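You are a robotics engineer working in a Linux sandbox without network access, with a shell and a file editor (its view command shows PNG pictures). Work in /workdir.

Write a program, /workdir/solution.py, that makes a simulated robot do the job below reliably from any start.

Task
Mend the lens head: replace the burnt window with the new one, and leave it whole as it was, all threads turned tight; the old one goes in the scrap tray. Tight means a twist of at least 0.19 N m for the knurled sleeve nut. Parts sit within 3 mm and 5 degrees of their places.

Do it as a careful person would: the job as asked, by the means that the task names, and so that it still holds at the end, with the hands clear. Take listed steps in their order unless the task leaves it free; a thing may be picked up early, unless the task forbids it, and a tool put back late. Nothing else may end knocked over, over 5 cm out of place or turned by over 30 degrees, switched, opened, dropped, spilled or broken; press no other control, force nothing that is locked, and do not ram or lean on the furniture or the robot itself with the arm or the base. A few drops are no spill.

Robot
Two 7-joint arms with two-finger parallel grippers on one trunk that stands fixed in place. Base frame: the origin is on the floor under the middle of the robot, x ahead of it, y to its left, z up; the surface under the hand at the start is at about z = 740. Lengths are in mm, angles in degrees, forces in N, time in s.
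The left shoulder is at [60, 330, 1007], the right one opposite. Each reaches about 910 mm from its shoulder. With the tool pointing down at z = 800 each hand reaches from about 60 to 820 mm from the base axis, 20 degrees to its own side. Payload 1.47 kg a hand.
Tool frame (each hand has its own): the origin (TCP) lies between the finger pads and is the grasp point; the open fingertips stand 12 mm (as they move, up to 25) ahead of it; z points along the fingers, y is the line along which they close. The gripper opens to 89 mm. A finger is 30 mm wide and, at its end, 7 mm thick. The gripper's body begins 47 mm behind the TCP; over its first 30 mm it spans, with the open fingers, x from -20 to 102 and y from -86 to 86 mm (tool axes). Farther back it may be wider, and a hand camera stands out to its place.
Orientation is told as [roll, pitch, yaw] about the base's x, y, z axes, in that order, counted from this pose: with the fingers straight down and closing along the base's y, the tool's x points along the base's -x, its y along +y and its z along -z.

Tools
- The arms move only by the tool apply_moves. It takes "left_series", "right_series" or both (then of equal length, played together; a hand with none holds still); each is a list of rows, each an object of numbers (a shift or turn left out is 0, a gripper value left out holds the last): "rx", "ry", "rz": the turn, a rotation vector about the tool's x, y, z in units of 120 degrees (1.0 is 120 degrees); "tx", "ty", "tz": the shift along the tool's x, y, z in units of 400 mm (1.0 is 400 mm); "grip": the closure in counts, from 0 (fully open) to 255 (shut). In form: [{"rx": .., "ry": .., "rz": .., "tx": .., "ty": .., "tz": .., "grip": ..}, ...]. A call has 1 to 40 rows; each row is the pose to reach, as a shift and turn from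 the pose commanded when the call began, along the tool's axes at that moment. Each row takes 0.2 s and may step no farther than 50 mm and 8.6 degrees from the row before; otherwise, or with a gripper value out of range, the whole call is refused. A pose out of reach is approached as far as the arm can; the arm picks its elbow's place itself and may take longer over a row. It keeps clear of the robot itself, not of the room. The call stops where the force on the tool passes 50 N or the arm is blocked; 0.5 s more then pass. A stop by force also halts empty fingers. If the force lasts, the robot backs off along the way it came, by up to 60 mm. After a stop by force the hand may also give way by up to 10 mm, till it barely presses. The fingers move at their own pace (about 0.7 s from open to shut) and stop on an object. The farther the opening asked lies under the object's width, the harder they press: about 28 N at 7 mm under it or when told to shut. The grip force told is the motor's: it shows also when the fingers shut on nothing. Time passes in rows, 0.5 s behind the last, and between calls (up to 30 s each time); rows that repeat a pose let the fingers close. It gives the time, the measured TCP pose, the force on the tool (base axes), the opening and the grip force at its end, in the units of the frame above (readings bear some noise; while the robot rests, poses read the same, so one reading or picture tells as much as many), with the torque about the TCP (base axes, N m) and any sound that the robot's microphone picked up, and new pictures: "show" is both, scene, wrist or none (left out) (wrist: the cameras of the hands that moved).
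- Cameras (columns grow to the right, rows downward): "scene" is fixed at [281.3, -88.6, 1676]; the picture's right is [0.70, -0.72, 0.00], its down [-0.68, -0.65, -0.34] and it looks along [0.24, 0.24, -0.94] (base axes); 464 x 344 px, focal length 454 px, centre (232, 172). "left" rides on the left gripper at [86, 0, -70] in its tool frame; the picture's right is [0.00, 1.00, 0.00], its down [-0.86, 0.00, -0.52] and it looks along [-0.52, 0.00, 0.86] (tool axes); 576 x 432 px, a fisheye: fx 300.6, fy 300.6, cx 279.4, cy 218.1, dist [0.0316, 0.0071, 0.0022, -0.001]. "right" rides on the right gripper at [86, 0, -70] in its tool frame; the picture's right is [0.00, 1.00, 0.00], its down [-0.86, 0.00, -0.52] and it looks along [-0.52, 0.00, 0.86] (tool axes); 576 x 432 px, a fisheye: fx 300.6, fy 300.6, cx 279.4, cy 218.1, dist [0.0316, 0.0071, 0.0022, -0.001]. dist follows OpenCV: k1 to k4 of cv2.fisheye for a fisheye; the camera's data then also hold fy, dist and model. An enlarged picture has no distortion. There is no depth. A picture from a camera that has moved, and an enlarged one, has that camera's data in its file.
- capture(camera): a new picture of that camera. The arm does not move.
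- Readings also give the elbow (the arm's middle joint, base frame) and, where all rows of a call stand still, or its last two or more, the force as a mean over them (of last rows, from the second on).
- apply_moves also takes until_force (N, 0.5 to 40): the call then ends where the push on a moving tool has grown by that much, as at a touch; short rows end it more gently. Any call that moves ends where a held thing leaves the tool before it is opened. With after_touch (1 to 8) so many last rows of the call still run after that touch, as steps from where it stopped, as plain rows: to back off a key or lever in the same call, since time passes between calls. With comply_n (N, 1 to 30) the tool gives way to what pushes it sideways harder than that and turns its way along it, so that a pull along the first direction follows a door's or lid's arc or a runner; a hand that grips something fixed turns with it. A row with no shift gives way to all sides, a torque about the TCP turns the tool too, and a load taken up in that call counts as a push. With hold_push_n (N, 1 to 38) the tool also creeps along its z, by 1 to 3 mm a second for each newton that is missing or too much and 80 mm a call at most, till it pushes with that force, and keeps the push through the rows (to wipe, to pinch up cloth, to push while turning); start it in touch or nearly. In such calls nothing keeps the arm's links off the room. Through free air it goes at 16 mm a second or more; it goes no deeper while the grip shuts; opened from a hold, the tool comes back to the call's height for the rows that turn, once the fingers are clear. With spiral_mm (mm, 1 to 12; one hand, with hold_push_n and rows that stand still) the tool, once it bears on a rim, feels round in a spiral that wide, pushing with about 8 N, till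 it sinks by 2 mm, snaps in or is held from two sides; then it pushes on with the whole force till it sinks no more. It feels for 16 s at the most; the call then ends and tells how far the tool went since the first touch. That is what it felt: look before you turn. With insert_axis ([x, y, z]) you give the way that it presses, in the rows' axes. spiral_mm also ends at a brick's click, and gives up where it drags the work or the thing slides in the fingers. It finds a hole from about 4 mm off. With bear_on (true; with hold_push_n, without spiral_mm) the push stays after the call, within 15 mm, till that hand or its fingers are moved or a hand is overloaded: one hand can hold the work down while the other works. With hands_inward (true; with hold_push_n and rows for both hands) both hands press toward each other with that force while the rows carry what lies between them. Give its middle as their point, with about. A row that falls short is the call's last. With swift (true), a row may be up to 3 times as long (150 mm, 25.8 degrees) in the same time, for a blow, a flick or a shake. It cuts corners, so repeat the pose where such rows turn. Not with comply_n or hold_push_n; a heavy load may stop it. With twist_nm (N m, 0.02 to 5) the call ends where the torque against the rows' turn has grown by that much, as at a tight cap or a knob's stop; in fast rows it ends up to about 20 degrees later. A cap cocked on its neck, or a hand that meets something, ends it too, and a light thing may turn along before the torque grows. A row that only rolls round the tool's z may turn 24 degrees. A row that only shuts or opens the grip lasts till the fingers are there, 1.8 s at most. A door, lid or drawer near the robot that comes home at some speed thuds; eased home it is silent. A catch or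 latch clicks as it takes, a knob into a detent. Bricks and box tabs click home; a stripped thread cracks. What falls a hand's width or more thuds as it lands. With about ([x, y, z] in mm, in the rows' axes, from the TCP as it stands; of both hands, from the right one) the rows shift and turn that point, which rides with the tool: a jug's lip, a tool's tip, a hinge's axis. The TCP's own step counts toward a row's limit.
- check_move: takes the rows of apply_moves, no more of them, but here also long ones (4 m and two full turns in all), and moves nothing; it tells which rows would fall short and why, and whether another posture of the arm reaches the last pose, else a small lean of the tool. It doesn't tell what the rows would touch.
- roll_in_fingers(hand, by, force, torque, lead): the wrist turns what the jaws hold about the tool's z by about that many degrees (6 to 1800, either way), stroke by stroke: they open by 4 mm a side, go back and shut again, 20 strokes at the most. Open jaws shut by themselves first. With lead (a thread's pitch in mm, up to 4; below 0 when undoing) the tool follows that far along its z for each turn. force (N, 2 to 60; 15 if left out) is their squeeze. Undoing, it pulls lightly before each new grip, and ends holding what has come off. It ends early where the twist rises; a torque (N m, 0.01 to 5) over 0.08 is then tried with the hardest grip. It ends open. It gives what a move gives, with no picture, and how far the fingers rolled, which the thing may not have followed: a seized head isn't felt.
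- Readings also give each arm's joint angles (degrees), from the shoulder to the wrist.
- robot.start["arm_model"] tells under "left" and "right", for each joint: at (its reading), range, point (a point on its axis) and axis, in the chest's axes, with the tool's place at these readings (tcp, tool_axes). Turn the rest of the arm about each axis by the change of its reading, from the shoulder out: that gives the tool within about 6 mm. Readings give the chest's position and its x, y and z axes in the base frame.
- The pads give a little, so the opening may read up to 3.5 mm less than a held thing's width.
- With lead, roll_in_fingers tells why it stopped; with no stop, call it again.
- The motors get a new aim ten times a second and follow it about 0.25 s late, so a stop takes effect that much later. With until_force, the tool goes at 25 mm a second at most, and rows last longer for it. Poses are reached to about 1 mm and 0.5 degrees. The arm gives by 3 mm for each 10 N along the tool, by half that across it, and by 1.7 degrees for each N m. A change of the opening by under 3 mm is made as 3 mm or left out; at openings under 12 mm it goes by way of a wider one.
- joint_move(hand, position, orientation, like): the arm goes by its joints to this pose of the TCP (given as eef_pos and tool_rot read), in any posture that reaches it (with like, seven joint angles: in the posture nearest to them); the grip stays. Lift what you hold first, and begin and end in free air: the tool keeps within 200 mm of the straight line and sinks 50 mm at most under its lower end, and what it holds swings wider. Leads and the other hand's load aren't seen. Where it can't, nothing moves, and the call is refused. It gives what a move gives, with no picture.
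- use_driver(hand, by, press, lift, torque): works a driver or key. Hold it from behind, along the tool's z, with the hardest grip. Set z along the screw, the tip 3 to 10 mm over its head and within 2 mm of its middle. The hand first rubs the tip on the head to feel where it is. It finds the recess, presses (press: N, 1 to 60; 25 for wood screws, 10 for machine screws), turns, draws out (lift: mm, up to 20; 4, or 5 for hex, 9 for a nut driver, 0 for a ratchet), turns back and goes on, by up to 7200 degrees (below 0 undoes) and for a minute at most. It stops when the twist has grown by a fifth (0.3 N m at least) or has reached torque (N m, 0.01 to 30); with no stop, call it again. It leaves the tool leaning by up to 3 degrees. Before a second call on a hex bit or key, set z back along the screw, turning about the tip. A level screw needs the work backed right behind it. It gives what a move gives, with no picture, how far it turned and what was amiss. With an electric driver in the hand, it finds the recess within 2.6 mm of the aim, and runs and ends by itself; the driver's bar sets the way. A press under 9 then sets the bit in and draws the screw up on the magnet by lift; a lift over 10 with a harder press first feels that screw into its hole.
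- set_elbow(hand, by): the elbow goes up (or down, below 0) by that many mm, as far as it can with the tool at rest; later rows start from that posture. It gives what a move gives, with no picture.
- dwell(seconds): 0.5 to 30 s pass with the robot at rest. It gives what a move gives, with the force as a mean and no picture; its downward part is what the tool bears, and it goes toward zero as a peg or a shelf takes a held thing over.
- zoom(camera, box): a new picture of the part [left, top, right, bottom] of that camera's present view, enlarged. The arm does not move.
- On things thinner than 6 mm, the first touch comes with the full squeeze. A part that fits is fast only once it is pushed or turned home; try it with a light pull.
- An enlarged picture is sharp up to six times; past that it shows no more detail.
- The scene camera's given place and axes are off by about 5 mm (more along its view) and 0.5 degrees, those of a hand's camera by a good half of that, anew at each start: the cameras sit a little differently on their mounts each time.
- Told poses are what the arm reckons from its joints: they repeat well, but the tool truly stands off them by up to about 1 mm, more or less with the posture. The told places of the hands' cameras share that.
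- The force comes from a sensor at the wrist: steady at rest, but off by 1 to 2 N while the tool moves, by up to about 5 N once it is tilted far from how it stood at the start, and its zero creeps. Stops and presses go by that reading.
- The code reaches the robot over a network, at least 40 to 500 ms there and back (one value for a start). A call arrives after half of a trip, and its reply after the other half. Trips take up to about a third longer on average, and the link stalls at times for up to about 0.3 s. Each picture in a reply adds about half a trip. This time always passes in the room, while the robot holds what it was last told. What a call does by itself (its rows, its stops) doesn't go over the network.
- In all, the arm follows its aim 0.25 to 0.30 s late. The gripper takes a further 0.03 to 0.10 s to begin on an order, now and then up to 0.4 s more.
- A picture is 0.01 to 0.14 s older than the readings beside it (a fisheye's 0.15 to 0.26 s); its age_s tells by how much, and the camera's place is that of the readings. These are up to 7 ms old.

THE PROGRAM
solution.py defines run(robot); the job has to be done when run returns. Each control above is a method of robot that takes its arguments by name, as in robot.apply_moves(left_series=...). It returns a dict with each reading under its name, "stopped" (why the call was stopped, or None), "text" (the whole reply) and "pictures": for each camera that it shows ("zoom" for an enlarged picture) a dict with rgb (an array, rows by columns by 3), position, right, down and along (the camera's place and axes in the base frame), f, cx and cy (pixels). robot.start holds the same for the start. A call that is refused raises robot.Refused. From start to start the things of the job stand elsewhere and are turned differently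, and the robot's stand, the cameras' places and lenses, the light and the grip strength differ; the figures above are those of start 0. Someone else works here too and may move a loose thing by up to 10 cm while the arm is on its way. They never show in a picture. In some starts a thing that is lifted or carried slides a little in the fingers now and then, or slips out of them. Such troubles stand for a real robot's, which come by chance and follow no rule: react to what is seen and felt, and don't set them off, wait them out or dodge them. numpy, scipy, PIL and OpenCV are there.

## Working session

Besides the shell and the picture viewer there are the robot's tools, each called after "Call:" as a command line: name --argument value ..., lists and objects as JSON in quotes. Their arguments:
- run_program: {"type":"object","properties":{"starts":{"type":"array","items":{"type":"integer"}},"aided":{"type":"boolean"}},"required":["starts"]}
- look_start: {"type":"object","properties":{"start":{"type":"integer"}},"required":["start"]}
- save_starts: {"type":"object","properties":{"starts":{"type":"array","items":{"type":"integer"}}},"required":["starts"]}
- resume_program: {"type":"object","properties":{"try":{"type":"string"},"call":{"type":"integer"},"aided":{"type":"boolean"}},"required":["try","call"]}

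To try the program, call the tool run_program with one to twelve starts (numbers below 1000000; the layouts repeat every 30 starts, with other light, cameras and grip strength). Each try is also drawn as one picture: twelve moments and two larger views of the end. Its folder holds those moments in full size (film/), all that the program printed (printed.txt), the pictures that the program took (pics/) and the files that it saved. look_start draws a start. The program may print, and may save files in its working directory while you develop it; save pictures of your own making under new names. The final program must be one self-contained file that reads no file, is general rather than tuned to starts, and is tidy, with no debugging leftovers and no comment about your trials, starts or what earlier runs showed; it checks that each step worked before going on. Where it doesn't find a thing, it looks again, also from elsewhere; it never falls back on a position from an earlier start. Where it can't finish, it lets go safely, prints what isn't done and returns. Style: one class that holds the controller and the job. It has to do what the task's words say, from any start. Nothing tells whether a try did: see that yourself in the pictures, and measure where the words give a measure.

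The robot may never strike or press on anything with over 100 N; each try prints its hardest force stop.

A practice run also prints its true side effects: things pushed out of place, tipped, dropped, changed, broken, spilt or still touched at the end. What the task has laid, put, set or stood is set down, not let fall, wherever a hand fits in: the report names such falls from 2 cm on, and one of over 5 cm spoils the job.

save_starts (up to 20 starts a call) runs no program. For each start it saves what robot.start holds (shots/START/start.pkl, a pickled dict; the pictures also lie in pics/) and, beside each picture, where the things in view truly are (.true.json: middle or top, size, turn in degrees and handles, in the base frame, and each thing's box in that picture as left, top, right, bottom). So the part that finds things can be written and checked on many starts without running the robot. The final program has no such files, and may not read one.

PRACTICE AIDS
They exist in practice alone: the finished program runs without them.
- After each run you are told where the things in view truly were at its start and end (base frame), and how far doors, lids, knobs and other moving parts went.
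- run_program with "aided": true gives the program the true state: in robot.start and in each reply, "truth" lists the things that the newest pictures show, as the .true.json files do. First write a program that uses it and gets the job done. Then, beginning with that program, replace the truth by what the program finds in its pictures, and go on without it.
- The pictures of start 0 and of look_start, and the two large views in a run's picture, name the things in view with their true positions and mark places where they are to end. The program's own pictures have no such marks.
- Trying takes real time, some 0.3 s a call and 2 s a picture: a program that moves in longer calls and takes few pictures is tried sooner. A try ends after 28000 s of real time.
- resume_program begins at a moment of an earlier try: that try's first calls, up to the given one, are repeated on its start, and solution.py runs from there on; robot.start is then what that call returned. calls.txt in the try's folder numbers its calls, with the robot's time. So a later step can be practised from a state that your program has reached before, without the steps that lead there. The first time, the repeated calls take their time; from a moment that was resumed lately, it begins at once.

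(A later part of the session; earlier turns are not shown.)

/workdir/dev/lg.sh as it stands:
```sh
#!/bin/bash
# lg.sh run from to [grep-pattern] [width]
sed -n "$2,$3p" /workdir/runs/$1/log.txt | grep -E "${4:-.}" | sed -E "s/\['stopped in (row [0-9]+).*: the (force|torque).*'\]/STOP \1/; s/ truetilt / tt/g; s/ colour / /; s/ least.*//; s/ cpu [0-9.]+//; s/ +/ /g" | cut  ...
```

```bash
cd /workdir; sed -n 700,1040p dev/mender.py
```

```text
        height = tallest + hanging + 17
        above = np.r_[here[:2], max(here[2], height)]
        legs = [(above, held, 0)] if here[2] < height - 3 else []
        roll = self.roll_for(hand, position, rotation)[0]
        if abs(roll) > 45:
            if held[2, 2] > -0.99:
                held = attitude(yaw_of(held))
                legs.append((above, held, 0))
            legs.append((above, held @ turn(UP, roll), roll))
        if position[2] < height - 3:
            legs.append((np.r_[position[:2], height], rotation, 0))
        return legs + [(position, rotation, 0)]

    def reaches(self, hand, position, rotation):
        self.use(hand)
        poses = []
        for place, turned, roll in self.route(hand, position, rotation):
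            poses += [(place, turned @ turn(UP, -roll * k / 4)) for k in ((3, 2, 1, 0) if roll else (0,))]
        return 'fall short' not in self.robot.check_move(**{hand + '_series': self.rows(hand, poses)})['text']

    def travel(self, hand, position, rotation):
        """Goes to a pose over the top of everything; an arm that falls short tries again with its elbow up."""
        self.use(hand)
        for _ in range(2):
            for place, turned, roll in self.route(hand, position, rotation):
                if roll:
                    self.roll(hand, roll)
                else:
                    self.move(hand, place, turned)
                if apart(place, position) < 1 and np.linalg.norm(place - self.pose(hand)[0]) > 8:
                    self.call('set_elbow', hand=hand, by=150)
                    break
            else:
                return
        raise RuntimeError(f'the {hand} hand does not reach its pose')

    def retire(self, hand):
        """Takes a hand up and out to its own side."""
        rest = np.array([330, 380 * SIDE[hand], self.board_height + 310])
        self.hand = hand
        self.travel(hand, rest, attitude(50 * SIDE[hand]))
        self.hand = None

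    def use(self, hand):
        """Leaves the room over the board to one hand."""
        if self.hand not in (None, hand):
            self.retire(self.hand)
        self.hand = hand

    def hands_for(self, point):
        """The hands that reach a point: the right one first, unless it has to stretch."""
        stretch = {hand: apart(point, SHOULDER[hand]) for hand in SIDE}
        hands = sorted(SIDE, key=lambda hand: (stretch[hand] > 660, hand != 'right'))
        return [hand for hand in hands if stretch[hand] < 730]

    # ------------------------------------------------------------------ finding things

    def find_head(self):
        """Looks over the table, from one place after another, till the head is seen."""
        self.head = None
        for x, y in (440, -40), (440, -230), (420, 130), (560, -60), (320, -40):
            self.travel('right', np.array([x, y, self.board_height + 290]), attitude(-15))
            wide = self.look('right')
            if not self.map_board(wide):
                continue
            for parts in dict.fromkeys([self.stack, *map(self.chain, ('neck', 'new', 'nozzle', 'nut'))]):
                for place in self.sweep(wide, parts):
                    seen = self.watch('right', self.body(parts, place), 15)
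                    if seen and abs(seen.foot[2] - self.board_height) < 25:
                        self.head = seen.foot
                        return self.map_plate(wide)
        raise RuntimeError('the lens head is not to be seen')

    def circle_head(self, hand):
        """Views the head all round the tool's z; corrects its place and the camera's, and tells by how much the views disagreed."""
        self.travel(hand, self.head + UP * 185, self.home(hand))
        sightings, design = [], []
        for k in range(3):
            if k:
                self.roll(hand, -105 * SIDE[hand])
            seen = self.watch(hand, self.body(self.stack, self.head), 18, lean=0.3)
            if not seen:
                raise RuntimeError('the lens head is not where it was')
            sightings.append(seen.foot)
            design.append(np.hstack([np.eye(2), -self.pose(hand)[1][:2, :2]]))
        sightings, design = np.array(sightings), np.vstack(design)
        solution = np.linalg.lstsq(design, sightings[:, :2].ravel(), rcond=None)[0]
        self.mount[hand][:2] = np.clip(self.mount[hand][:2] + solution[2:], -12, 12)
        self.head = np.r_[solution[:2], sightings[:, 2].mean()]
        return abs(design @ solution - sightings[:, :2].ravel()).max()

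    def calibrate(self, hand):
        """Finds how the hand's camera really sits on its mount."""
        if all(self.circle_head(hand) > allowed for allowed in (0.8, 1.2, 1.6)):
            raise RuntimeError('the lens head does not stand still')
        if not self.calibrated:
            self.board_height = self.feel_height(hand)
        self.mount[hand][2] += self.head[2] - self.board_height
        self.head[2] = self.board_height
        self.calibrated.add(hand)

    def feel_height(self, hand):
        """The height of the head's foot, from a light touch on the top of the nut."""
        nut_top = self.hull(self.seated(('nut',)))[:, 2].max()
        self.settle(hand, np.r_[self.head[:2], nut_top + 65], self.pose(hand)[1])
        self.open_to(hand, 38)
        tip = fingertip(self.gap(hand))
        self.move(hand, np.r_[self.head[:2], nut_top + tip + 14], pace=8, until_force=4)
        touched = self.move(hand, np.r_[self.head[:2], nut_top + tip - 14], pace=2, until_force=3)
        felt = self.pose(hand)[0][2] - tip
        self.move(hand, np.r_[self.head[:2], nut_top + 65])
        if not touched or abs(felt - nut_top) > 12:
            raise RuntimeError('the top of the nut was not felt')
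        return self.head[2] + felt - nut_top

    def inspect(self, hand):
        """Looks at the head from above: where it stands, and which part is uppermost and how that sits."""
        for again in False, True:
            self.travel(hand, self.head + UP * 195, self.home(hand))
            view = self.look(hand, self.head + UP * 90, 72)
            base = self.recognise(view, [self.body(('body',), self.head)], 14, 8, cover=[self.body(self.chain('nut'), self.head)])
            if base:
                self.head = self.along_sight(view, base.foot, self.head[2])
            if base or again:
                break
            self.find_head()
            self.head[2] = self.board_height
        self.loose.pop(self.askew, None)
        self.askew, self.top = None, self.uppermost(view)
        part, = self.top.parts
        offset = self.top.foot - self.seated((part,)).foot
        play = THREAD_LENGTH + 2 if part == 'nut' else 0
        sits = np.hypot(*offset[:2]) < 7 and offset[2] < play + 2.5 and angle_between(self.top.axis, UP) < 4
        self.stack = self.chain(part)
        self.forget(self.stack)
        if not sits and part != 'neck':
            self.stack, self.askew = self.stack[:-1], (part,)
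            self.loose[self.askew] = self.top

    def uppermost(self, view):
        """The part that lies on top of the head, on its seat or not."""
        for part in self.chain('nut')[:0:-1]:
            if self.place_of(part):
                continue
            seat, cover = self.seated((part,)), self.enclosed(part)
            top = self.better(self.recognise(view, [seat], 3, 0, 0.3, cover), self.recognise(view, [seat], 10, 12, 9, cover), 0.04)
            if part != 'neck' and not self.clear(top):
                support = seat.foot + UP * (25 if part == 'nut' else 2)
                place = support + UP * self.model(seat.parts).height * 0.6
                top = self.better(top, self.identify(view, part, place, support[2], []), 0.08)
            if top and self.centre(top)[2] > self.centre(seat)[2] - 3:
                return top
        raise RuntimeError('what sits on the head is not to be made out')

    def enclosed(self, part):
        """What a part on the head has inside it."""
        return [self.body(self.chain('nozzle'), self.head)] if part == 'nut' else []

    def survey(self, wanted):
        """Looks over the board, from more and more places, till the tray and the wanted parts are clearly seen."""
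        earlier = {parts[-1]: body for parts, body in self.loose.items() if parts[-1] in wanted}
        self.forget(wanted)
        self.tray = None
        stands = [(-10, 0, 0), (30, -170, -25), (30, 170, 25), (-110, -60, 0), (-20, 0, 180), (-60, -300, -40), (-60, 300, 55)]
        for number, (x, y, yaw) in enumerate(stands):
            hand = 'left' if y > 100 else 'right'
            position, rotation = self.head + (x, y, 270), attitude(yaw + (self.easy_yaw(hand) - EASY_YAW[hand]) / 2)
            if number and not self.reaches(hand, position, rotation):
                continue
            self.travel(hand, position, rotation)
            wide = self.look(hand)
            self.map_board(wide)
            if number == 0:
                self.map_plate(wide)
            if self.tray is None:
                self.map_tray(wide)
            for part in sorted(wanted, key=lambda part: part not in earlier):
                if not self.clear(self.place_of(part)):
                    self.spot(hand, wide, part, earlier.get(part) if number == 0 else None)
            if self.tray and all(self.clear(self.place_of(part)) for part in wanted):
                return

    def spot(self, hand, wide, part, earlier):
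        """Searches one view for a part, first where it was last known to be, and notes the best find so far."""
        best = self.place_of(part)
        self.forget((part,))
        others, places = self.known_bodies(), self.likely_places(wide, part)
        for place in [self.centre(earlier), *places] if earlier else places:
            place = self.along_sight(wide, place, self.board_height + 20)
            view = self.look(hand, place, 62)
            body = self.identify(view, part, place, self.ground(place), others)
            if body and part in PAIR:
                body = self.paired(view, body, others)
            if not (body and self.on_ground(body) and self.hands_for(body.foot)):
                continue
            rivals = [other for other in others if not set(other.parts) & set(body.parts)]
            if all(np.linalg.norm(self.centre(body) - self.centre(other)) > 8 for other in rivals):
                if self.clear(body) or self.ground(body.foot, 20) >= self.board_height:
                    best = self.better(best, body)
                if self.clear(best):
                    break
        if best:
            self.forget(best.parts)
            self.loose[best.parts] = best

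    def paired(self, view, body, others):
        """The ring or the nozzle together with the other one, if the view shows them joined; else the part alone."""
        foot = body.foot - body.axis * (RISE['ring'] if body.parts == ('nozzle',) else 0)
        cover = [other for other in others if other.parts[0] not in PAIR]
        pair = self.recognise(view, [self.body(PAIR, foot, body.axis)], 2, 3, 3, cover, max(body.match - 0.15, GOOD_MATCH))
        return pair if pair and self.on_ground(pair) else body

    def forget(self, parts):
        self.loose = {key: body for key, body in self.loose.items() if not set(key) & set(parts)}

    def place_of(self, part):
        """The loose body that a part belongs to, if it is known."""
        return next((body for parts, body in self.loose.items() if part in parts), None)

    def take_stock(self):
        """Finds out anew where everything is."""
        if self.head is None or not self.calibrated:
            self.find_head()
            self.calibrate('right')
        self.inspect('right')
        absent = [part for part in ('nut', 'nozzle', 'ring', 'new', 'burnt') if part not in self.stack + (self.askew or ())]
        self.survey([part for part in absent if not (part == 'burnt' and self.scrapped)])

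    # ------------------------------------------------------------------ handling

    def held(self, hand, rotation=None):
        """The load in the base frame, or as it would hang about the TCP in another rotation."""
        position, rotation = self.pose(hand) if rotation is None else (np.zeros(3), rotation)
        return self.body(self.load.parts, position + rotation @ self.load.foot, rotation @ self.load.axis)

    def note_load(self, hand, body):
        position, rotation = self.pose(hand)
        self.load = self.body(body.parts, (body.foot - position) @ rotation, body.axis @ rotation)

    def check_load(self, hand):
        """Sees how the load sits in the fingers now."""
        body = self.watch(hand, self.held(hand), 6, lean=9)
        if not body:
            raise RuntimeError(f'the {NAME[self.load.parts[0]]} is not in the fingers as it was')
        self.note_load(hand, body)

    def grip_place(self, body, grasp):
        """Where the TCP goes to take a body, so that the fingers stay off the ground at the pick and at the set-down."""
        middle = self.centre(body) if grasp.endwise else body.foot + body.axis * WAIST[body.parts[0]]
        around, tip = (self.hull(body) - middle) @ grasp.rotation, fingertip(grasp.width)
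        spots = np.insert(lattice((15, 15), (0.5, 0.5)) + (0, tip - 15), 1, 0, axis=1)
        merit = np.minimum(np.minimum(15 - abs(spots[:, 0]), tip - spots[:, 2]), grasp.depth)
        merit += 0.01 * (spots[:, 2] - abs(spots[:, 0]))
        for down in -grasp.rotation[2], -attitude(0, grasp.final_pitch)[2]:
            merit[15 * abs(down[0]) + tip * down[2] - spots @ down > (around @ down).max() - 2.8] -= 100
        return middle - grasp.rotation @ spots[merit.argmax()]

    def approaches(self, hand, body):
        """The ways to take a body, each with the pitch in which to set it down again and the tilt that is then left."""
        tilt = angle_between(body.axis, UP)
        if min(tilt, 180 - tilt) < 8:
            yaws = [(self.easy_yaw(hand) + step, False) for step in range(0, 360, 10)]
        else:
            yaws = [(heading(body.axis) + step + skew, step % 180 > 0)
                    for step in (0, 180, 90, 270)[:4 if abs(tilt - 90) < 8 else 2] for skew in (0, -4, 4)]
        for yaw, endwise in yaws:
            yield yaw, endwise, 0, 0, tilt
            for pitch in () if tilt < 20 or endwise else (0, -25, 65):
                axis = body.axis @ attitude(yaw, pitch)
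                left, final_pitch = min((angle_between(attitude(0, final) @ axis, UP), final) for final in range(-25, 66, 5))
                if final_pitch != pitch and (left < 55 or abs(left - 90) < 10 and tilt > 150):
                    yield yaw, endwise, pitch, final_pitch, left

    def plan_grasp(self, hand, body):
        """The clearest way within reach to take a body and bring it nearest to upright."""
        model, obstacles, grasps = self.model(body.parts), self.obstacles(body.parts), []
        for yaw, endwise, pitch, final_pitch, tilt in self.approaches(hand, body):
            for depth in (12, 4):
                grasp = Record(rotation=attitude(yaw, pitch), final_pitch=final_pitch, endwise=endwise, depth=depth,
                               width=model.height if endwise else 2 * model.radius)
                position = self.grip_place(body, grasp)
                strain = max(abs(self.roll_for(hand, position, grasp.rotation)[1]) - 150, 0)
                cost = 0.6 * tilt + 0.25 * abs(pitch) + 3 * (12 - depth) + 0.05 * abs(wrap(yaw - self.easy_yaw(hand))) + 0.5 * strain
                cost += 2 * max(12 - self.clearance(self.backdrop, position, grasp.rotation, grasp.width + 16, 25), 0)
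                room = 15
                for slack in (8, 16):
                    room = min(room, self.clearance(obstacles, position, grasp.rotation, grasp.width + slack, fingertip(grasp.width)))
                    if room > 1.5:
                        grasps.append(Record(**vars(grasp), opening=grasp.width + slack, cost=cost + 60 / room + 16 - slack))
        beyond = []
        for grasp in sorted(grasps, key=lambda grasp: grasp.cost):
            if not any(np.allclose(grasp.rotation, rotation, atol=0.15) for rotation in beyond):
                if self.reaches(hand, self.grip_place(body, grasp), grasp.rotation):
                    return grasp
                beyond.append(grasp.rotation)
        return None

    def behold(self, hand, body, cover=()):
        """A body as it lies now, even if it is loose and has tipped over."""
        seen = self.watch(hand, body, 12, 5, cover)
        if not seen and body.parts in self.loose and len(body.parts) == 1:
            place, support = self.centre(body), self.hull(body)[:, 2].min()
            others = [other for other in self.known_bodies() if other.parts != body.parts]
            seen = self.identify(self.look(hand, place, 62), body.parts[0], place, support, others)
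        if not seen:
            raise RuntimeError(f'the {NAME[body.parts[0]]} is not where it was')
        points = self.hull(seen)
        seen.foot[2] += np.clip((self.ground(points, -8) - points[:, 2]).max(), 0, 4)
        return seen

    def line_up(self, hand, body):
        """Brings the open fingers over a body till it is seen there at rest; gives the grasp and the body as it lies."""
        for _ in range(4):
            grasp = self.plan_grasp(hand, body)
            if not grasp:
                raise RuntimeError(f'the {hand} hand finds no way to take the {NAME[body.parts[0]]}')
            planned, cover = body, self.enclosed(body.parts[-1]) if body.parts[-1] in self.stack else []
            for looks in range(4):
                hover = self.grip_place(body, grasp) + UP * (np.ptp(self.hull(body)[:, 2]) + (20 if cover else 10))
                if not looks or np.linalg.norm(hover - self.pose(hand)[0]) > 2.5:
                    self.travel(hand, hover, grasp.rotation)
                self.open_to(hand, grasp.opening)
                before, body = body, self.behold(hand, body, cover)
                if apart(body.foot, planned.foot) > 7 or angle_between(body.axis, planned.axis) > 4:
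                    break
                if looks and np.linalg.norm(body.foot - before.foot) < 1:
                    return grasp, body
        raise RuntimeError(f'the {NAME[body.parts[0]]} does not keep still')

    def close_in(self, hand, body, grasp):
        """Lowers the open fingers round a body and shuts them on it."""
        position, rotation = self.grip_place(body, grasp), self.pose(hand)[1]
        if self.move(hand, position, pace=5, until_force=5):
            raise RuntimeError(f'the fingers met something on the way to the {NAME[body.parts[0]]}')
        self.settle(hand, position, rotation)
        self.shut_on(hand, grasp.width)

    def draw_off(self, hand, body, rise=8):
        """Lifts a gripped body without ever pulling hard; tells whether it came."""
        position = self.pose(hand)[0]
        goal = position + UP * rise
```

```bash
cd /workdir; sed -n 1040,1380p dev/mender.py
```

```text
        goal = position + UP * rise
        self.note_load(hand, body)
        while self.move(hand, goal, pace=3, until_force=8):
            if self.pose(hand)[0][2] < position[2] + 1.5:
                self.load = None
                return False
            position = self.pose(hand)[0]
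            goal[:2] = position[:2]
        self.loose.pop(body.parts, None)
        if body.parts == self.askew:
            self.askew = None
        self.stack = tuple(part for part in self.stack if part not in body.parts)
        return True

    def pick(self, hand, body):
        if hand not in self.calibrated:
            self.calibrate(hand)
        grasp, body = self.line_up(hand, body)
        self.close_in(hand, body, grasp)
        if not self.draw_off(hand, body):
            raise RuntimeError(f'the {NAME[body.parts[0]]} is stuck')
        return grasp

    def squared(self, rotation):
        """The rotation near this one that holds a nearly upright load quite upright."""
        axis = rotation @ self.load.axis
        tilt = angle_between(axis, UP)
        return turn(unit(np.cross(axis, UP)), tilt) @ rotation if 0.8 < tilt < 35 and rotation[2, 2] < -0.95 else rotation

    def resting(self, hand, place, rotation):
        """Where the TCP is when the load, in this rotation, rests on a place."""
        hanging = self.held(hand, rotation)
        return place - np.r_[self.centre(hanging)[:2], self.hull(hanging)[:, 2].min()]

    def free_place(self, hand, pitch):
        """A bare place near the head, and a rotation in which the hand has room there, also to tip up a lying load later."""
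        obstacles = np.vstack([self.obstacles(), self.backdrop])
        standing = obstacles[obstacles[:, 2] > self.board_height + 12][::2]
        places = self.cells(self.board_height)[::3, ::3][self.inland[::3, ::3] > 38]
        room = np.array([apart(standing, place).min() for place in places])
        cost = apart(places, self.head) + 0.3 * (places - self.head)[:, 0] + 3 * np.maximum(65 - room, 0)
        cost += 0.5 * np.maximum(apart(places, SHOULDER['right']) - 480, 0) + 1000 * (room < 42)
        for body in self.loose.values():
            cost += 2 * np.maximum(150 - apart(places, self.centre(body)), 0) * (body.axis[2] < 0.98)
        for _ in range(12):
            place = places[cost.argmin()]
            if cost.min() > 1000:
                break
            cost[apart(places, place) < 35] = np.inf
            for step in 0, 30, 60, -30, 90, -60, 120, 150, 180, 210:
                rotation = attitude((self.easy_yaw(hand) if pitch <= 0 else 100 * SIDE[hand]) + step * SIDE[hand], pitch)
                poses, axis, gap = [(self.resting(hand, place, rotation), rotation)], rotation @ self.load.axis, self.gap(hand)
                if abs(axis[2]) < 0.5:
                    poses.append((place + UP * 35, attitude(heading(-axis))))
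                if all(self.clearance(obstacles, *pose, gap + 16, fingertip(gap)) > 14 for pose in poses) and self.reaches(hand, *poses[0]):
                    return place, rotation
        raise RuntimeError('there is no free place on the board')

    def set_down(self, hand, place, rotation, doubt=5):
        """Lowers the load on a place till it touches, lets go and rises."""
        rotation = self.squared(rotation)
        position = self.resting(hand, place, rotation)
        self.travel(hand, position + UP * (doubt + 28), rotation)
        if self.move(hand, position + UP * doubt, pace=5, until_force=5):
            self.move(hand, position + UP * (doubt + 45))
            raise RuntimeError('something is in the way where the part was to go')
        if not self.move(hand, position - UP * (doubt + 3), pace=2, until_force=3.5):
            raise RuntimeError('the part touched nothing where it was to go')
        body = self.held(hand)
        self.let_go(hand)
        self.loose[body.parts] = body

    def let_go(self, hand):
        """Opens the fingers and draws them up clear of what they held."""
        rise = np.ptp(self.hull(self.held(hand))[:, 2]) + 14 if self.load else 60
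        self.open_to(hand, min(self.gap(hand) + 15, 88))
        self.load = None
        self.move(hand, self.pose(hand)[0] + UP * rise, pace=15)

    def park(self, hand, pitch=0):
        """Sets the load down on a free place and sees how it came to rest."""
        parts = self.load.parts
        place, rotation = self.free_place(hand, pitch)
        self.travel(hand, self.resting(hand, place, rotation) + UP * 34, rotation)
        self.check_load(hand)
        self.set_down(hand, place, rotation)
        self.loose[parts] = self.behold(hand, self.loose[parts])

    def taker(self, body):
        """The hand that can take a body, if there is one."""
        return next((hand for hand in self.hands_for(body.foot) if self.plan_grasp(hand, body)), None)

    def make_room(self, body):
        """Puts by the parts that lie on a body or keep the fingers from it; gives the hand that can then take it."""
        centre = self.centre(body)
        for other in sorted(self.loose.values(), key=lambda other: apart(self.centre(other), centre)):
            distance = apart(self.centre(other), centre)
            if other.parts == body.parts or self.in_tray(other) or distance > 140:
                continue
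            if distance < 35 and self.centre(other)[2] > centre[2] or not self.taker(body):
                hand = self.taker(other)
                if hand:
                    self.park(hand, self.pick(hand, other).final_pitch)
        hand = self.taker(body)
        if not hand:
            raise RuntimeError(f'no hand finds a way to take the {NAME[body.parts[0]]}')
        return hand

    def put_by(self, body):
        """Moves a body to a free place on the board, tipping it toward upright on the way."""
        hand = self.make_room(body)
        self.park(hand, self.pick(hand, body).final_pitch)

    # ------------------------------------------------------------------ the job

    def unscrew(self):
        """Turns the nut off its thread and puts it by. A nut that binds at the thread's start is first turned on a little."""
        hand = 'right'
        grasp, nut = self.line_up(hand, self.top)
        seat, tip = self.seated(('nut',)).foot[2], self.hull(self.seated(('nozzle',)))[:, 2].max()
        self.tight = False
        self.roll(hand, STROKE / 2 - self.wound(hand))
        self.close_in(hand, nut, grasp)
        undone = nut.foot[2] - seat
        for _ in range(14):
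            if self.screw(hand, -STROKE, twist_nm=0.15 if undone > THREAD_LENGTH / 2 else 1):
                self.regrip(hand, 0, grasp)
                self.screw(hand, 90, twist_nm=0.15)
            else:
                undone = min(undone + STROKE / 360 * THREAD_PITCH, THREAD_LENGTH)
                nut.foot = np.r_[self.pose(hand)[0][:2], seat + undone]
                if undone > THREAD_LENGTH - 0.6 and self.draw_off(hand, nut, tip + 12 - nut.foot[2]):
                    return self.park(hand)
            self.regrip(hand, STROKE / 2, grasp)
        raise RuntimeError('the sleeve nut does not come off')

    def screw(self, hand, degrees, press=0.0, **options):
        """Turns the gripped nut, following its thread; tells whether the twist ended the turn."""
        return self.roll(hand, degrees, degrees / 360 * THREAD_PITCH + press, **options)

    def regrip(self, hand, wound, grasp):
        """Takes the nut anew with the wrist turned back. The grip has drawn the hand toward the nut's axis, so it stays there."""
        position = self.pose(hand)[0]
        self.open_to(hand, grasp.width + 11)
        position[2] = self.pose(hand)[0][2]
        self.roll(hand, wound - self.wound(hand))
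        self.settle(hand, position, attitude(yaw_of(self.pose(hand)[1])))
        self.shut_on(hand, grasp.width)

    def screw_tight(self):
        """Turns the nut down its thread till the twist shows that it is tight."""
        hand = 'right'
        grasp, nut = self.line_up(hand, self.top)
        remaining = (nut.foot[2] - self.seated(('nut',)).foot[2]) * 360 / THREAD_PITCH
        self.roll(hand, -STROKE / 2 - self.wound(hand))
        zero = self.twist(hand)
        self.close_in(hand, nut, grasp)
        for stroke in range(9):
            if stroke:
                self.regrip(hand, -STROKE / 2, grasp)
            remaining -= STROKE
            if self.screw(hand, STROKE, 0 if stroke else 0.8, pace=23.5 if remaining > 180 else 8, twist_nm=0.15):
                break
        for _ in range(40):
            if self.twist(hand) - zero > TIGHT:
                self.tight = True
                break
            if self.wound(hand) > STROKE / 2 + 10:
                self.regrip(hand, STROKE / 4, grasp)
            self.roll(hand, 2)
        self.let_go(hand)
        self.inspect(hand)
        proud = self.top.parts == ('nut',) and self.top.foot[2] > self.seated(('nut',)).foot[2] + THREAD_LENGTH / 2
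        if not self.tight or self.stack[-1] != 'nut' or proud:
            self.tight = False
            if proud:
                self.unscrew()
            raise RuntimeError('the sleeve nut did not run down tight')

    def twist(self, hand):
        """The torque that resists a tightening turn."""
        return -float(np.dot(self.readings[hand + '_ft_torque'], self.pose(hand)[1][:, 2]))

    def scrap(self):
        """Carries the burnt window to the tray and sets it down there."""
        if self.tray is None:
            raise RuntimeError('the scrap tray is not to be seen')
        body = self.place_of('burnt') or self.seated(('burnt',))
        hand = min(SIDE, key=lambda hand: apart(self.tray.floor, SHOULDER[hand]))
        if body.parts in self.loose:
            self.make_room(body)
            if body.axis[2] < 0.98 or hand not in self.hands_for(body.foot) or not self.plan_grasp(hand, body):
                return self.put_by(body)
        self.pick(hand, body)
        for _ in range(4):
            expected = self.tray.floor
            self.travel(hand, self.resting(hand, expected + UP * 75, self.home(hand)), self.home(hand))
            if not self.map_tray(self.look(hand), [self.held(hand)]):
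                raise RuntimeError('the scrap tray is not where it was')
            if apart(self.tray.floor, expected) < 4:
                break
        self.check_load(hand)
        self.set_down(hand, self.tray.floor, self.home(hand))
        self.move(hand, self.pose(hand)[0] + UP * 50)
        body = self.watch(hand, self.loose[('burnt',)], lean=5)
        if not (body and self.map_tray(self.look(hand)) and self.in_tray(body)):
            raise RuntimeError('the burnt window is not seen in the tray')
        self.loose[body.parts], self.scrapped = body, True

    def split(self, pair):
        """Takes the nozzle off a ring on which it may not sit rightly."""
        self.forget(PAIR)
        self.loose[('ring',)] = self.body(('ring',), pair.foot, pair.axis)
        self.loose[('nozzle',)] = self.body(('nozzle',), pair.foot + pair.axis * RISE['ring'], pair.axis)
        self.put_by(self.loose[('nozzle',)])

    def fit_on(self, part):
        """Fetches a part and lowers it onto its seat on the head."""
        body = self.place_of(part)
        if not body:
            raise RuntimeError(f'the {NAME[part]} is not to be found')
        if body.parts == PAIR and (4 < angle_between(body.axis, UP) < 45 or any(NAME['ring'] in text for text in self.troubles)):
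            return self.split(body)
        if body.axis[2] < 0.98:
            return self.put_by(body)
        hand = self.make_room(body)
        if part == 'new':
            self.window = part
        self.pick(hand, body)
        for _ in range(3):
            if self.lower_onto_head(hand):
                break
        else:
            raise RuntimeError(f'the {NAME[part]} does not go onto its seat')
        self.let_go(hand)
        self.stack = self.chain(body.parts[-1])
        self.inspect(hand)
        if self.stack[-1] != body.parts[-1]:
            raise RuntimeError(f'the {NAME[part]} does not sit in its place')

    def lower_onto_head(self, hand):
        """Lines the load up over the head by sight and lowers it by touch; tells whether it reached its seat."""
        stack, rotation = self.body(self.stack, self.head), self.home(hand)
        above = self.hull(stack)[:, 2].max() + 12
        for looks in range(4):
            rotation = self.squared(rotation)
            self.travel(hand, np.r_[self.head[:2], above] - rotation @ self.load.foot, rotation)
            self.check_load(hand)
            stack = self.watch(hand, stack, 12, 0.3, [self.held(hand)])
            if not stack:
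                raise RuntimeError('the lens head is not where it was')
            self.head = np.r_[stack.foot[:2], np.clip(stack.foot[2], self.board_height - 3, self.board_height + 3)]
            if apart(self.held(hand).foot, stack.foot) < 2 and angle_between(self.held(hand).axis, UP) < 1.5:
                break
        seat = self.seated(self.load.parts).foot + UP * (THREAD_LENGTH if self.load.parts == ('nut',) else 0)
        position = seat - self.pose(hand)[1] @ self.load.foot
        hover = position + UP * (above - 8 - seat[2])
        self.settle(hand, hover, rotation)
        self.move(hand, position - UP * 4, pace=2.5, until_force=4)
        if self.pose(hand)[0][2] - position[2] < (3 if self.load.parts == ('nut',) else 2):
            return True
        self.move(hand, hover, pace=5)
        return False

    def next_step(self):
        """Does the one thing that the state of the work calls for; tells whether any was left."""
        top, burnt = self.stack[-1], self.place_of('burnt')
        if burnt and self.in_tray(burnt) and not self.scrapped:
            self.scrapped, self.fell_in = self.fell_in or not self.taker(burnt), True
        if self.askew:
            self.put_by(self.loose[self.askew])
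            self.inspect('right')
        elif 'burnt' in self.stack and top == 'nut':
            self.unscrew()
        elif 'burnt' in self.stack and top != 'burnt':
            self.put_by(self.seated(self.stack[3:]))
        elif top == 'burnt' or burnt and not self.scrapped:
            self.scrap()
        elif top != 'nut':
            self.fit_on({'neck': 'new', 'new': 'ring', 'ring': 'nozzle', 'nozzle': 'nut'}[top])
        elif not self.tight:
            self.screw_tight()
        else:
            return False
        return True

    def empty_hand(self):
        """Sets down whatever the working hand still holds, and opens it."""
        hand = self.hand
        if hand is None:
            return
        self.call('dwell', seconds=1)
        if self.load and self.gap(hand) > 8:
            self.set_down(hand, *self.free_place(hand, 0), doubt=22)
        else:
            self.load = None
            if self.readings[hand + '_finger_force'] > 5:
                self.open_to(hand, min(self.gap(hand) + 15, 88))
            position = self.pose(hand)[0]
            self.move(hand, np.r_[position[:2], max(position[2], self.board_height + 200)], pace=20)
            self.open_to(hand, 70)

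    def run(self):
        sure = False
        for _ in range(60):
            try:
                if not sure:
                    self.empty_hand()
                    if not self.calibrated:
                        self.retire('left')
                    self.take_stock()
                    sure = True
                if not self.next_step():
                    break
            except Exception as trouble:
                print('Taking stock again:', trouble)
                sure = False
                self.troubles.append(str(trouble))
                if len(self.troubles) > 20 or self.troubles[-4:].count(str(trouble)) == 4:
                    break
        self.finish()

    def finish(self):
        """Clears the hands and tells what, if anything, is not done."""
        for step in self.empty_hand, lambda: self.retire(self.hand or 'right'):
            try:
                step()
            except Exception as trouble:
                print('While clearing the hands:', trouble)
        undone = [text for text, done in (('the burnt window is not in the scrap tray', self.scrapped),
                                          ('the new window is not in the head', 'new' in self.stack),
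                                          ('the head is not whole', self.stack[-1] == 'nut'),
                                          ('the sleeve nut is not tightened on the new window', self.tight)) if not done]
        print('Not done: ' + '; '.join(undone) if undone else 'The lens head is mended.')


def run(robot):
    Mender(robot).run()
```

```bash
cd /workdir; cat dev/c1.py; cat dev/o2.py; cat dev/t12.py; cat dev/wrap.py; cat dev/build.sh; cat dev/scen5.py; ls runs | tail -15
```

```text
from o2 import *
m=fresh()
def shares(v,body,cover=()):
    points, normals, radii, index = m.skin(body)
    seen = (unit(v.eye - points) * normals).sum(1) > 0.35
    seen[seen] = m.in_sight(v, points[seen], [body, *cover])
    colours = sample(v.colour, m.project(v, points))
    for k,part in enumerate(body.parts):
        w=seen&(index==k)
        if not w.any(): print(part,0); continue
        hsv=cv2.cvtColor(colours[w].reshape(1,-1,3).astype(np.float32)/255,cv2.COLOR_RGB2HSV)[0]; hsv[:,0]=(hsv[:,0]+60)%360-60
        print(part,w.sum(),'share %.2f'%tinted(colours[w],WALL[part]).mean(), *[np.round(np.percentile(hsv[:,i],[10,50,90]),2).tolist() for i in range(3)])
if __name__=='__main__':
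  for n in (49,50,51,55):
    v,tr=load(m,'019_start12',n)
    ax=turn(UP,64)@turn((0,1,0),11)@UP
    b=m.best_fit(v,[m.body(PAIR,(486.9,-140.4,754.8),ax)],5,5,5); print(n,b.match); shares(v,b)
    nz=m.best_fit(v,[m.body(('nozzle',),b.foot+12*b.axis,ax)],5,5,5); print(nz.match); shares(v,nz)
"""offline helpers for dev/mender.py on saved views"""
import sys; sys.path.insert(0,'/workdir/dev')
import pickle, glob, time, numpy as np, cv2
from mender import *
np.set_printoptions(precision=1, suppress=True, linewidth=200)
TN={'burnt':'burnt window','new':'new window','ring':'air ring','nozzle':'copper nozzle','nut':'knurled sleeve nut','body':'lens head'}
_start=pickle.load(open('/workdir/shots/1/start.pkl','rb'))
def fresh():
    return Mender(Record(start=_start))
def load(m,run,n):
    f=glob.glob('/workdir/runs/%s/v%03d.pkl'%(run,n))[0] if n is not None else run
    p,st,tr,hand,mount,head,bh,*a=pickle.load(open(f,'rb'))
    m.readings.update(st); m.mount[hand]=mount; m.head=head; m.board_height=bh
    return m.view(p,hand,*a),tr
def old(m,f):
    p,st,tr=pickle.load(open(f,'rb')); h='left' if '_left' in f else 'right'
    m.readings.update(st)
    return m.view(p,h),tr
def tfoot(tr,part):
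    if part=='neck': return tfoot(tr,'body')+[0,0,57.5]
    t=tr[TN[part]]; return np.array(t['centre'][:2]+[t['foot_top_z'][0]],float)
def draw(m,v,bodies=(),cover=()):
    im=(255*(v.picture['rgb']/255.)**0.7).astype(np.uint8)
    for b in bodies:
        P,T=m.contour(v,b,cover)
        for u,w in m.project(v,P): cv2.circle(im,(int(u*16),int(w*16)),14,(0,255,0),-1,cv2.LINE_AA,4)
    return im
def mont(ims,cols,out,scale=1):
    h=max(i.shape[0] for i in ims); w=max(i.shape[1] for i in ims)
    ims=[np.pad(i,((0,h-i.shape[0]),(0,w-i.shape[1]),(0,0))) for i in ims]; ims+=[ims[0]*0]*(-len(ims)%cols)
    im=np.vstack([np.hstack(ims[i:i+cols]) for i in range(0,len(ims),cols)])[...,::-1]
    cv2.imwrite(out,cv2.resize(im,None,fx=scale,fy=scale,interpolation=cv2.INTER_AREA))
from o2 import *
m=fresh(); m.reaches=lambda *a:True
v,tr=load(m,'019_start12',47); m.map_board(v); m.plate=90; m.stack=m.chain('new'); m.window='new'
ax=turn(UP,64)@turn((0,1,0),11)@UP
pair=m.body(PAIR,(486.9,-140.4,754.8),ax)
m.loose[('ring',)] = m.body(('ring',), pair.foot, pair.axis)
m.loose[('nozzle',)] = nz=m.body(('nozzle',), pair.foot + pair.axis * 12, pair.axis)
g=m.plan_grasp('right',nz); print(g and (yaw_of(g.rotation),g.opening,g.cost,g.depth,m.grip_place(nz,g)))
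m.loose={}
m.tray=Record(floor=np.array([577,225,756.]),yaw=90)
for dx in (0,-10,-19,-24,-27):
  out=[]
  for dy in (0,10,19,25,29.5,32):
    b=m.body(('burnt',),(577+dx,225+dy,756)); m.loose={b.parts:b}
    g=m.plan_grasp('left',b); out.append(g and (round(wrap(yaw_of(g.rotation))),round(g.opening),g.depth))
  print(dx,out)
m.loose={}
for parts in (('nut',),PAIR,('new',)):
    m.stack=m.chain(parts[-1]); g=m.plan_grasp('right',m.seated(parts)); print(parts,yaw_of(g.rotation),g.opening,g.cost,g.depth)


# ======================= dev harness (not part of the final program) =======================
import pickle as _pk, time as _tm, traceback as _tb, builtins as _bi
from PIL import Image as _Im
np.set_printoptions(precision=1, suppress=True, linewidth=220)
_TN = {'burnt': 'burnt window', 'new': 'new window', 'ring': 'air ring', 'nozzle': 'copper nozzle', 'nut': 'knurled sleeve nut', 'body': 'lens head'}
_L = open('log.txt', 'w'); _S = Record(truth={}, prev={}, n=0, depth=0, m=None, calls=0)
def _log(*a): _bi.print('  ' * _S.depth + ' '.join(str(x) for x in a), file=_L); _L.flush()
def print(*a): _log('PRINT', *a); _bi.print(' '.join(str(x) for x in a)[:110])
def _fmt(v):
    if isinstance(v, Record) and hasattr(v, 'parts'):
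        s = '<%s %s tilt %.1f hd %.0f m %.2f' % ('+'.join(v.parts), v.foot, angle_between(v.axis, UP), heading(v.axis), v.match)
        t = _S.truth.get(_TN.get(v.parts[0]))
        if t and v.match and 'foot_top_z' in t:
            c = _S.m.centre(_S.m.body(v.parts[:1], v.foot, v.axis)); e = c - t['centre']
            e[2] = v.foot[2] - t['foot_top_z'][0] if (t.get('tilt') or 0) < 3 else e[2]
            s += ' err %s truetilt %s' % (e, t.get('tilt'))
        return s + '>'
    if isinstance(v, Record) and hasattr(v, 'picture'): return 'view%d' % getattr(v, 'n', -1)
    if isinstance(v, Record) and hasattr(v, 'final_pitch'): return 'grasp(yaw %.0f pitch %.0f->%.0f end %s depth %d open %.0f cost %.0f)' % (wrap(yaw_of(v.rotation)), np.degrees(np.arctan2(v.rotation[2, 0], -v.rotation[2, 2])), v.final_pitch, v.endwise, v.depth, v.opening, v.cost)
    if isinstance(v, np.ndarray) and v.shape == (3, 3): return 'R(yaw %.0f pitch %.1f)' % (wrap(yaw_of(v)), np.degrees(np.arctan2(v[2, 0], -v[2, 2])))
    if isinstance(v, (list, tuple)): return '(' + ', '.join(_fmt(x) for x in v[:5]) + (' ..' if len(v) > 5 else '') + ')'
    if isinstance(v, float): return '%.1f' % v
    return str(v)
def _note_truth(r):
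    ch = []
    for t in r.get('truth') or []:
        if 'centre' not in t or any(a in t['name'] for a in ('shirt',)): continue
        n = t['name']; _S.truth[n] = t; v = (np.array(t['centre']), t.get('tilt') or 0)
        if n in _S.prev and (abs(v[0] - _S.prev[n][0]).max() > 1.5 or abs(v[1] - _S.prev[n][1]) > 1.5):
            ch.append('%s %s t%s' % (n.split()[-1] if 'window' not in n else n.split()[0], v[0].astype(int), v[1])); _S.prev[n] = v
        _S.prev.setdefault(n, v)
    return '; '.join(ch)
class Dev(Mender):
    def call(self, control, **a):
        _S.calls += 1
        try: r = super().call(control, **a)
        except self.robot.Refused as e: _log('REFUSED', control, e); raise
        ch = _note_truth(r)
        if control == 'apply_moves':
            h = 'left' if 'left_series' in a else 'right'; s = self.readings; rows = a[h + '_series']
            ex = [l[:90] for l in r['text'].split('\n') if not l.startswith(('time_s', 'left_', 'right_', 'chest')) and 'joints allow' not in l]
            _log('#%d %.1f' % (_S.calls, s['time_s']), h[0], len(rows), 'g%s' % rows[0]['grip'] if 'grip' in rows[0] else '', s[h + '_eef_pos'], s[h + '_tool_rot'], 'F', s[h + '_ft_force'], 'Tz', s[h + '_ft_torque'][2], 'gap', s[h + '_finger_gap'], 'J7', s[h + '_joint angles'][6], 'el', int(s[h + '_elbow'][2]), ex or '', ch)
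        elif ch: _log('truth:', ch)
        return r
    def reaches(self, *a):
        _S.calls += 1; return super().reaches(*a)
    def view(self, picture, hand, *a):
        v = super().view(picture, hand, *a); _S.n += 1; v.n = _S.n
        if SAVE: _pk.dump((picture, {k: x for k, x in self.readings.items() if k.startswith(('left', 'right', 'time'))}, dict(_S.truth), hand, self.mount[hand].copy(), self.head, self.board_height, *a), open('v%03d.pkl' % _S.n, 'wb'))
        return v
    def recognise(self, view, guesses, reach, depth, lean=0.0, cover=(), least=GOOD_MATCH):
        body = self.best_fit(view, guesses, reach, depth, lean, cover); col = self.right_colours(view, body, cover)
        _log('recognise', _fmt(view), _fmt(body), 'colour', col, 'least %.2f' % least)
        return body if body.match > least and col else None
def _trace(name, brief=False):
    f = getattr(Dev, name)
    def g(self, *a, **k):
        if not brief: _log('>', name, _fmt(a))
        _S.depth += 1; t0 = _tm.process_time()
        try: r = f(self, *a, **k)
        finally: _S.depth -= 1
        if r is not None or brief: _log('<', name, _fmt(a) if brief else '', '=', _fmt(r), 'cpu %.1f' % (_tm.process_time() - t0))
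        if name == 'calibrate': _log('mount', self.mount, 'head', self.head, 'true', _S.truth.get('lens head', {}).get('centre'))
        if name in ('inspect', 'take_stock'): _log('stack', self.stack, 'askew', self.askew, 'head', self.head, 'loose', _fmt(list(self.loose.values())), 'plate', self.plate)
        if name == 'map_tray': _log('tray', self.tray, _S.truth.get('scrap tray', {}).get('centre'))
        if name == 'check_load': _log('load', self.load.foot, np.degrees(self.load.axis[:2]))
        return r
    setattr(Dev, name, g)
for _n in 'make_room find_head calibrate feel_height inspect survey spot take_stock behold check_load line_up close_in draw_off pick set_down let_go park put_by unscrew screw_tight scrap fit_on lower_onto_head empty_hand retire finish identify'.split(): _trace(_n)
for _n in 'circle_head uppermost sweep plan_grasp free_place likely_places map_tray reaches'.split(): _trace(_n, True)
SAVE = True
def hooks(m): pass
#SCENARIO
def run(robot):
    _note_truth(robot.start); m = _S.m = Dev(robot); hooks(m)
    try: m.run()
    except Exception: _log(_tb.format_exc()); _bi.print('CRASH', _tb.format_exc()[-400:])
    _log('END', m.readings['time_s'], 'cpu', _tm.process_time(), {k: (v['centre'], v.get('tilt'), v.get('yaw')) for k, v in _S.truth.items()})
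#!/bin/bash
# build.sh [scenario file]
cd /workdir/dev; python - "$@" <<'PY'
import sys,ast
w=open('wrap.py').read()
if len(sys.argv)>1: w=w.replace('#SCENARIO',open(sys.argv[1]).read())
s=open('mender.py').read()+w; ast.parse(s); open('../solution.py','w').write(s)
PY
import os, re
def hooks(m):
    n = int(re.search(r'start(\d+)', os.getcwd())[1]); rng = np.random.default_rng(n + SEED)
    lifts = set(rng.choice(8, 3 if n < 90 else 1, replace=False).tolist()); st = Record(k=-1, when=None)
    normal, draw = m.play, m.draw_off
    def draw_off(hand, body, *a):
        t = m.readings['time_s']; st.when = None; ok = draw(hand, body, *a)
        if ok:
            st.k += 1
            if st.k in lifts: st.when = m.readings['time_s'] + rng.uniform(0, 1) ** 1.5 * 6
        return ok
    def play(hand, rows, **stop):
        if m.load and st.when and len(rows) > 1 and not stop:
            k = max(int((st.when - m.readings['time_s']) / 0.2), 0)
            if k < len(rows) + 2:
                st.when = None; k = min(k, len(rows) - 1)
                rows = [dict(r, grip=counts(m.gap(hand) + 8)) if i >= k else r for i, r in enumerate(rows[:k + 3])]
                _log('DROP', _fmt(m.held(hand)), k, len(rows)); m.call('apply_moves', **{hand + '_series': rows}); m.load = None
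                m.call('dwell', seconds=1)
                raise RuntimeError('dropped on purpose %d' % st.k)
        return normal(hand, rows, **stop)
    m.play, m.draw_off = play, draw_off
    if n >= 90:
        names = ['unscrew', 'put_by', 'scrap', 'lower_onto_head', 'screw_tight', 'scrap']; name = names[n % 6]; f = getattr(m, name); todo = [1]
        def g(*a):
            if todo and (name != 'lower_onto_head' or m.load.parts == PAIR):
                todo.pop(); d = np.array([rng.uniform(-30, 30), rng.choice([-1, 1]) * rng.uniform(40, 90), 0]); _log('SHIFT', name, d)
                if n % 6 == 5: m.tray.floor = m.tray.floor + d
                else: m.head = m.head + d; m.top.foot = m.top.foot + d
            return f(*a)
        setattr(m, name, g)
SEED = 1
020_start72
020_start73
020_start74
021_start48
021_start75
021_start76
021_start77
021_start78
021_start79
021_start90
021_start91
021_start92
021_start93
021_start94
021_start95
```

```bash
cd /workdir; sh dev/lg.sh runs/021_start77 1 2000 'Taking|stock|behold|spot|plan_grasp|DROP|drop' 200 | head -120
```

```text
sed: can't read /workdir/runs/runs/021_start77/log.txt: No such file or directory
```

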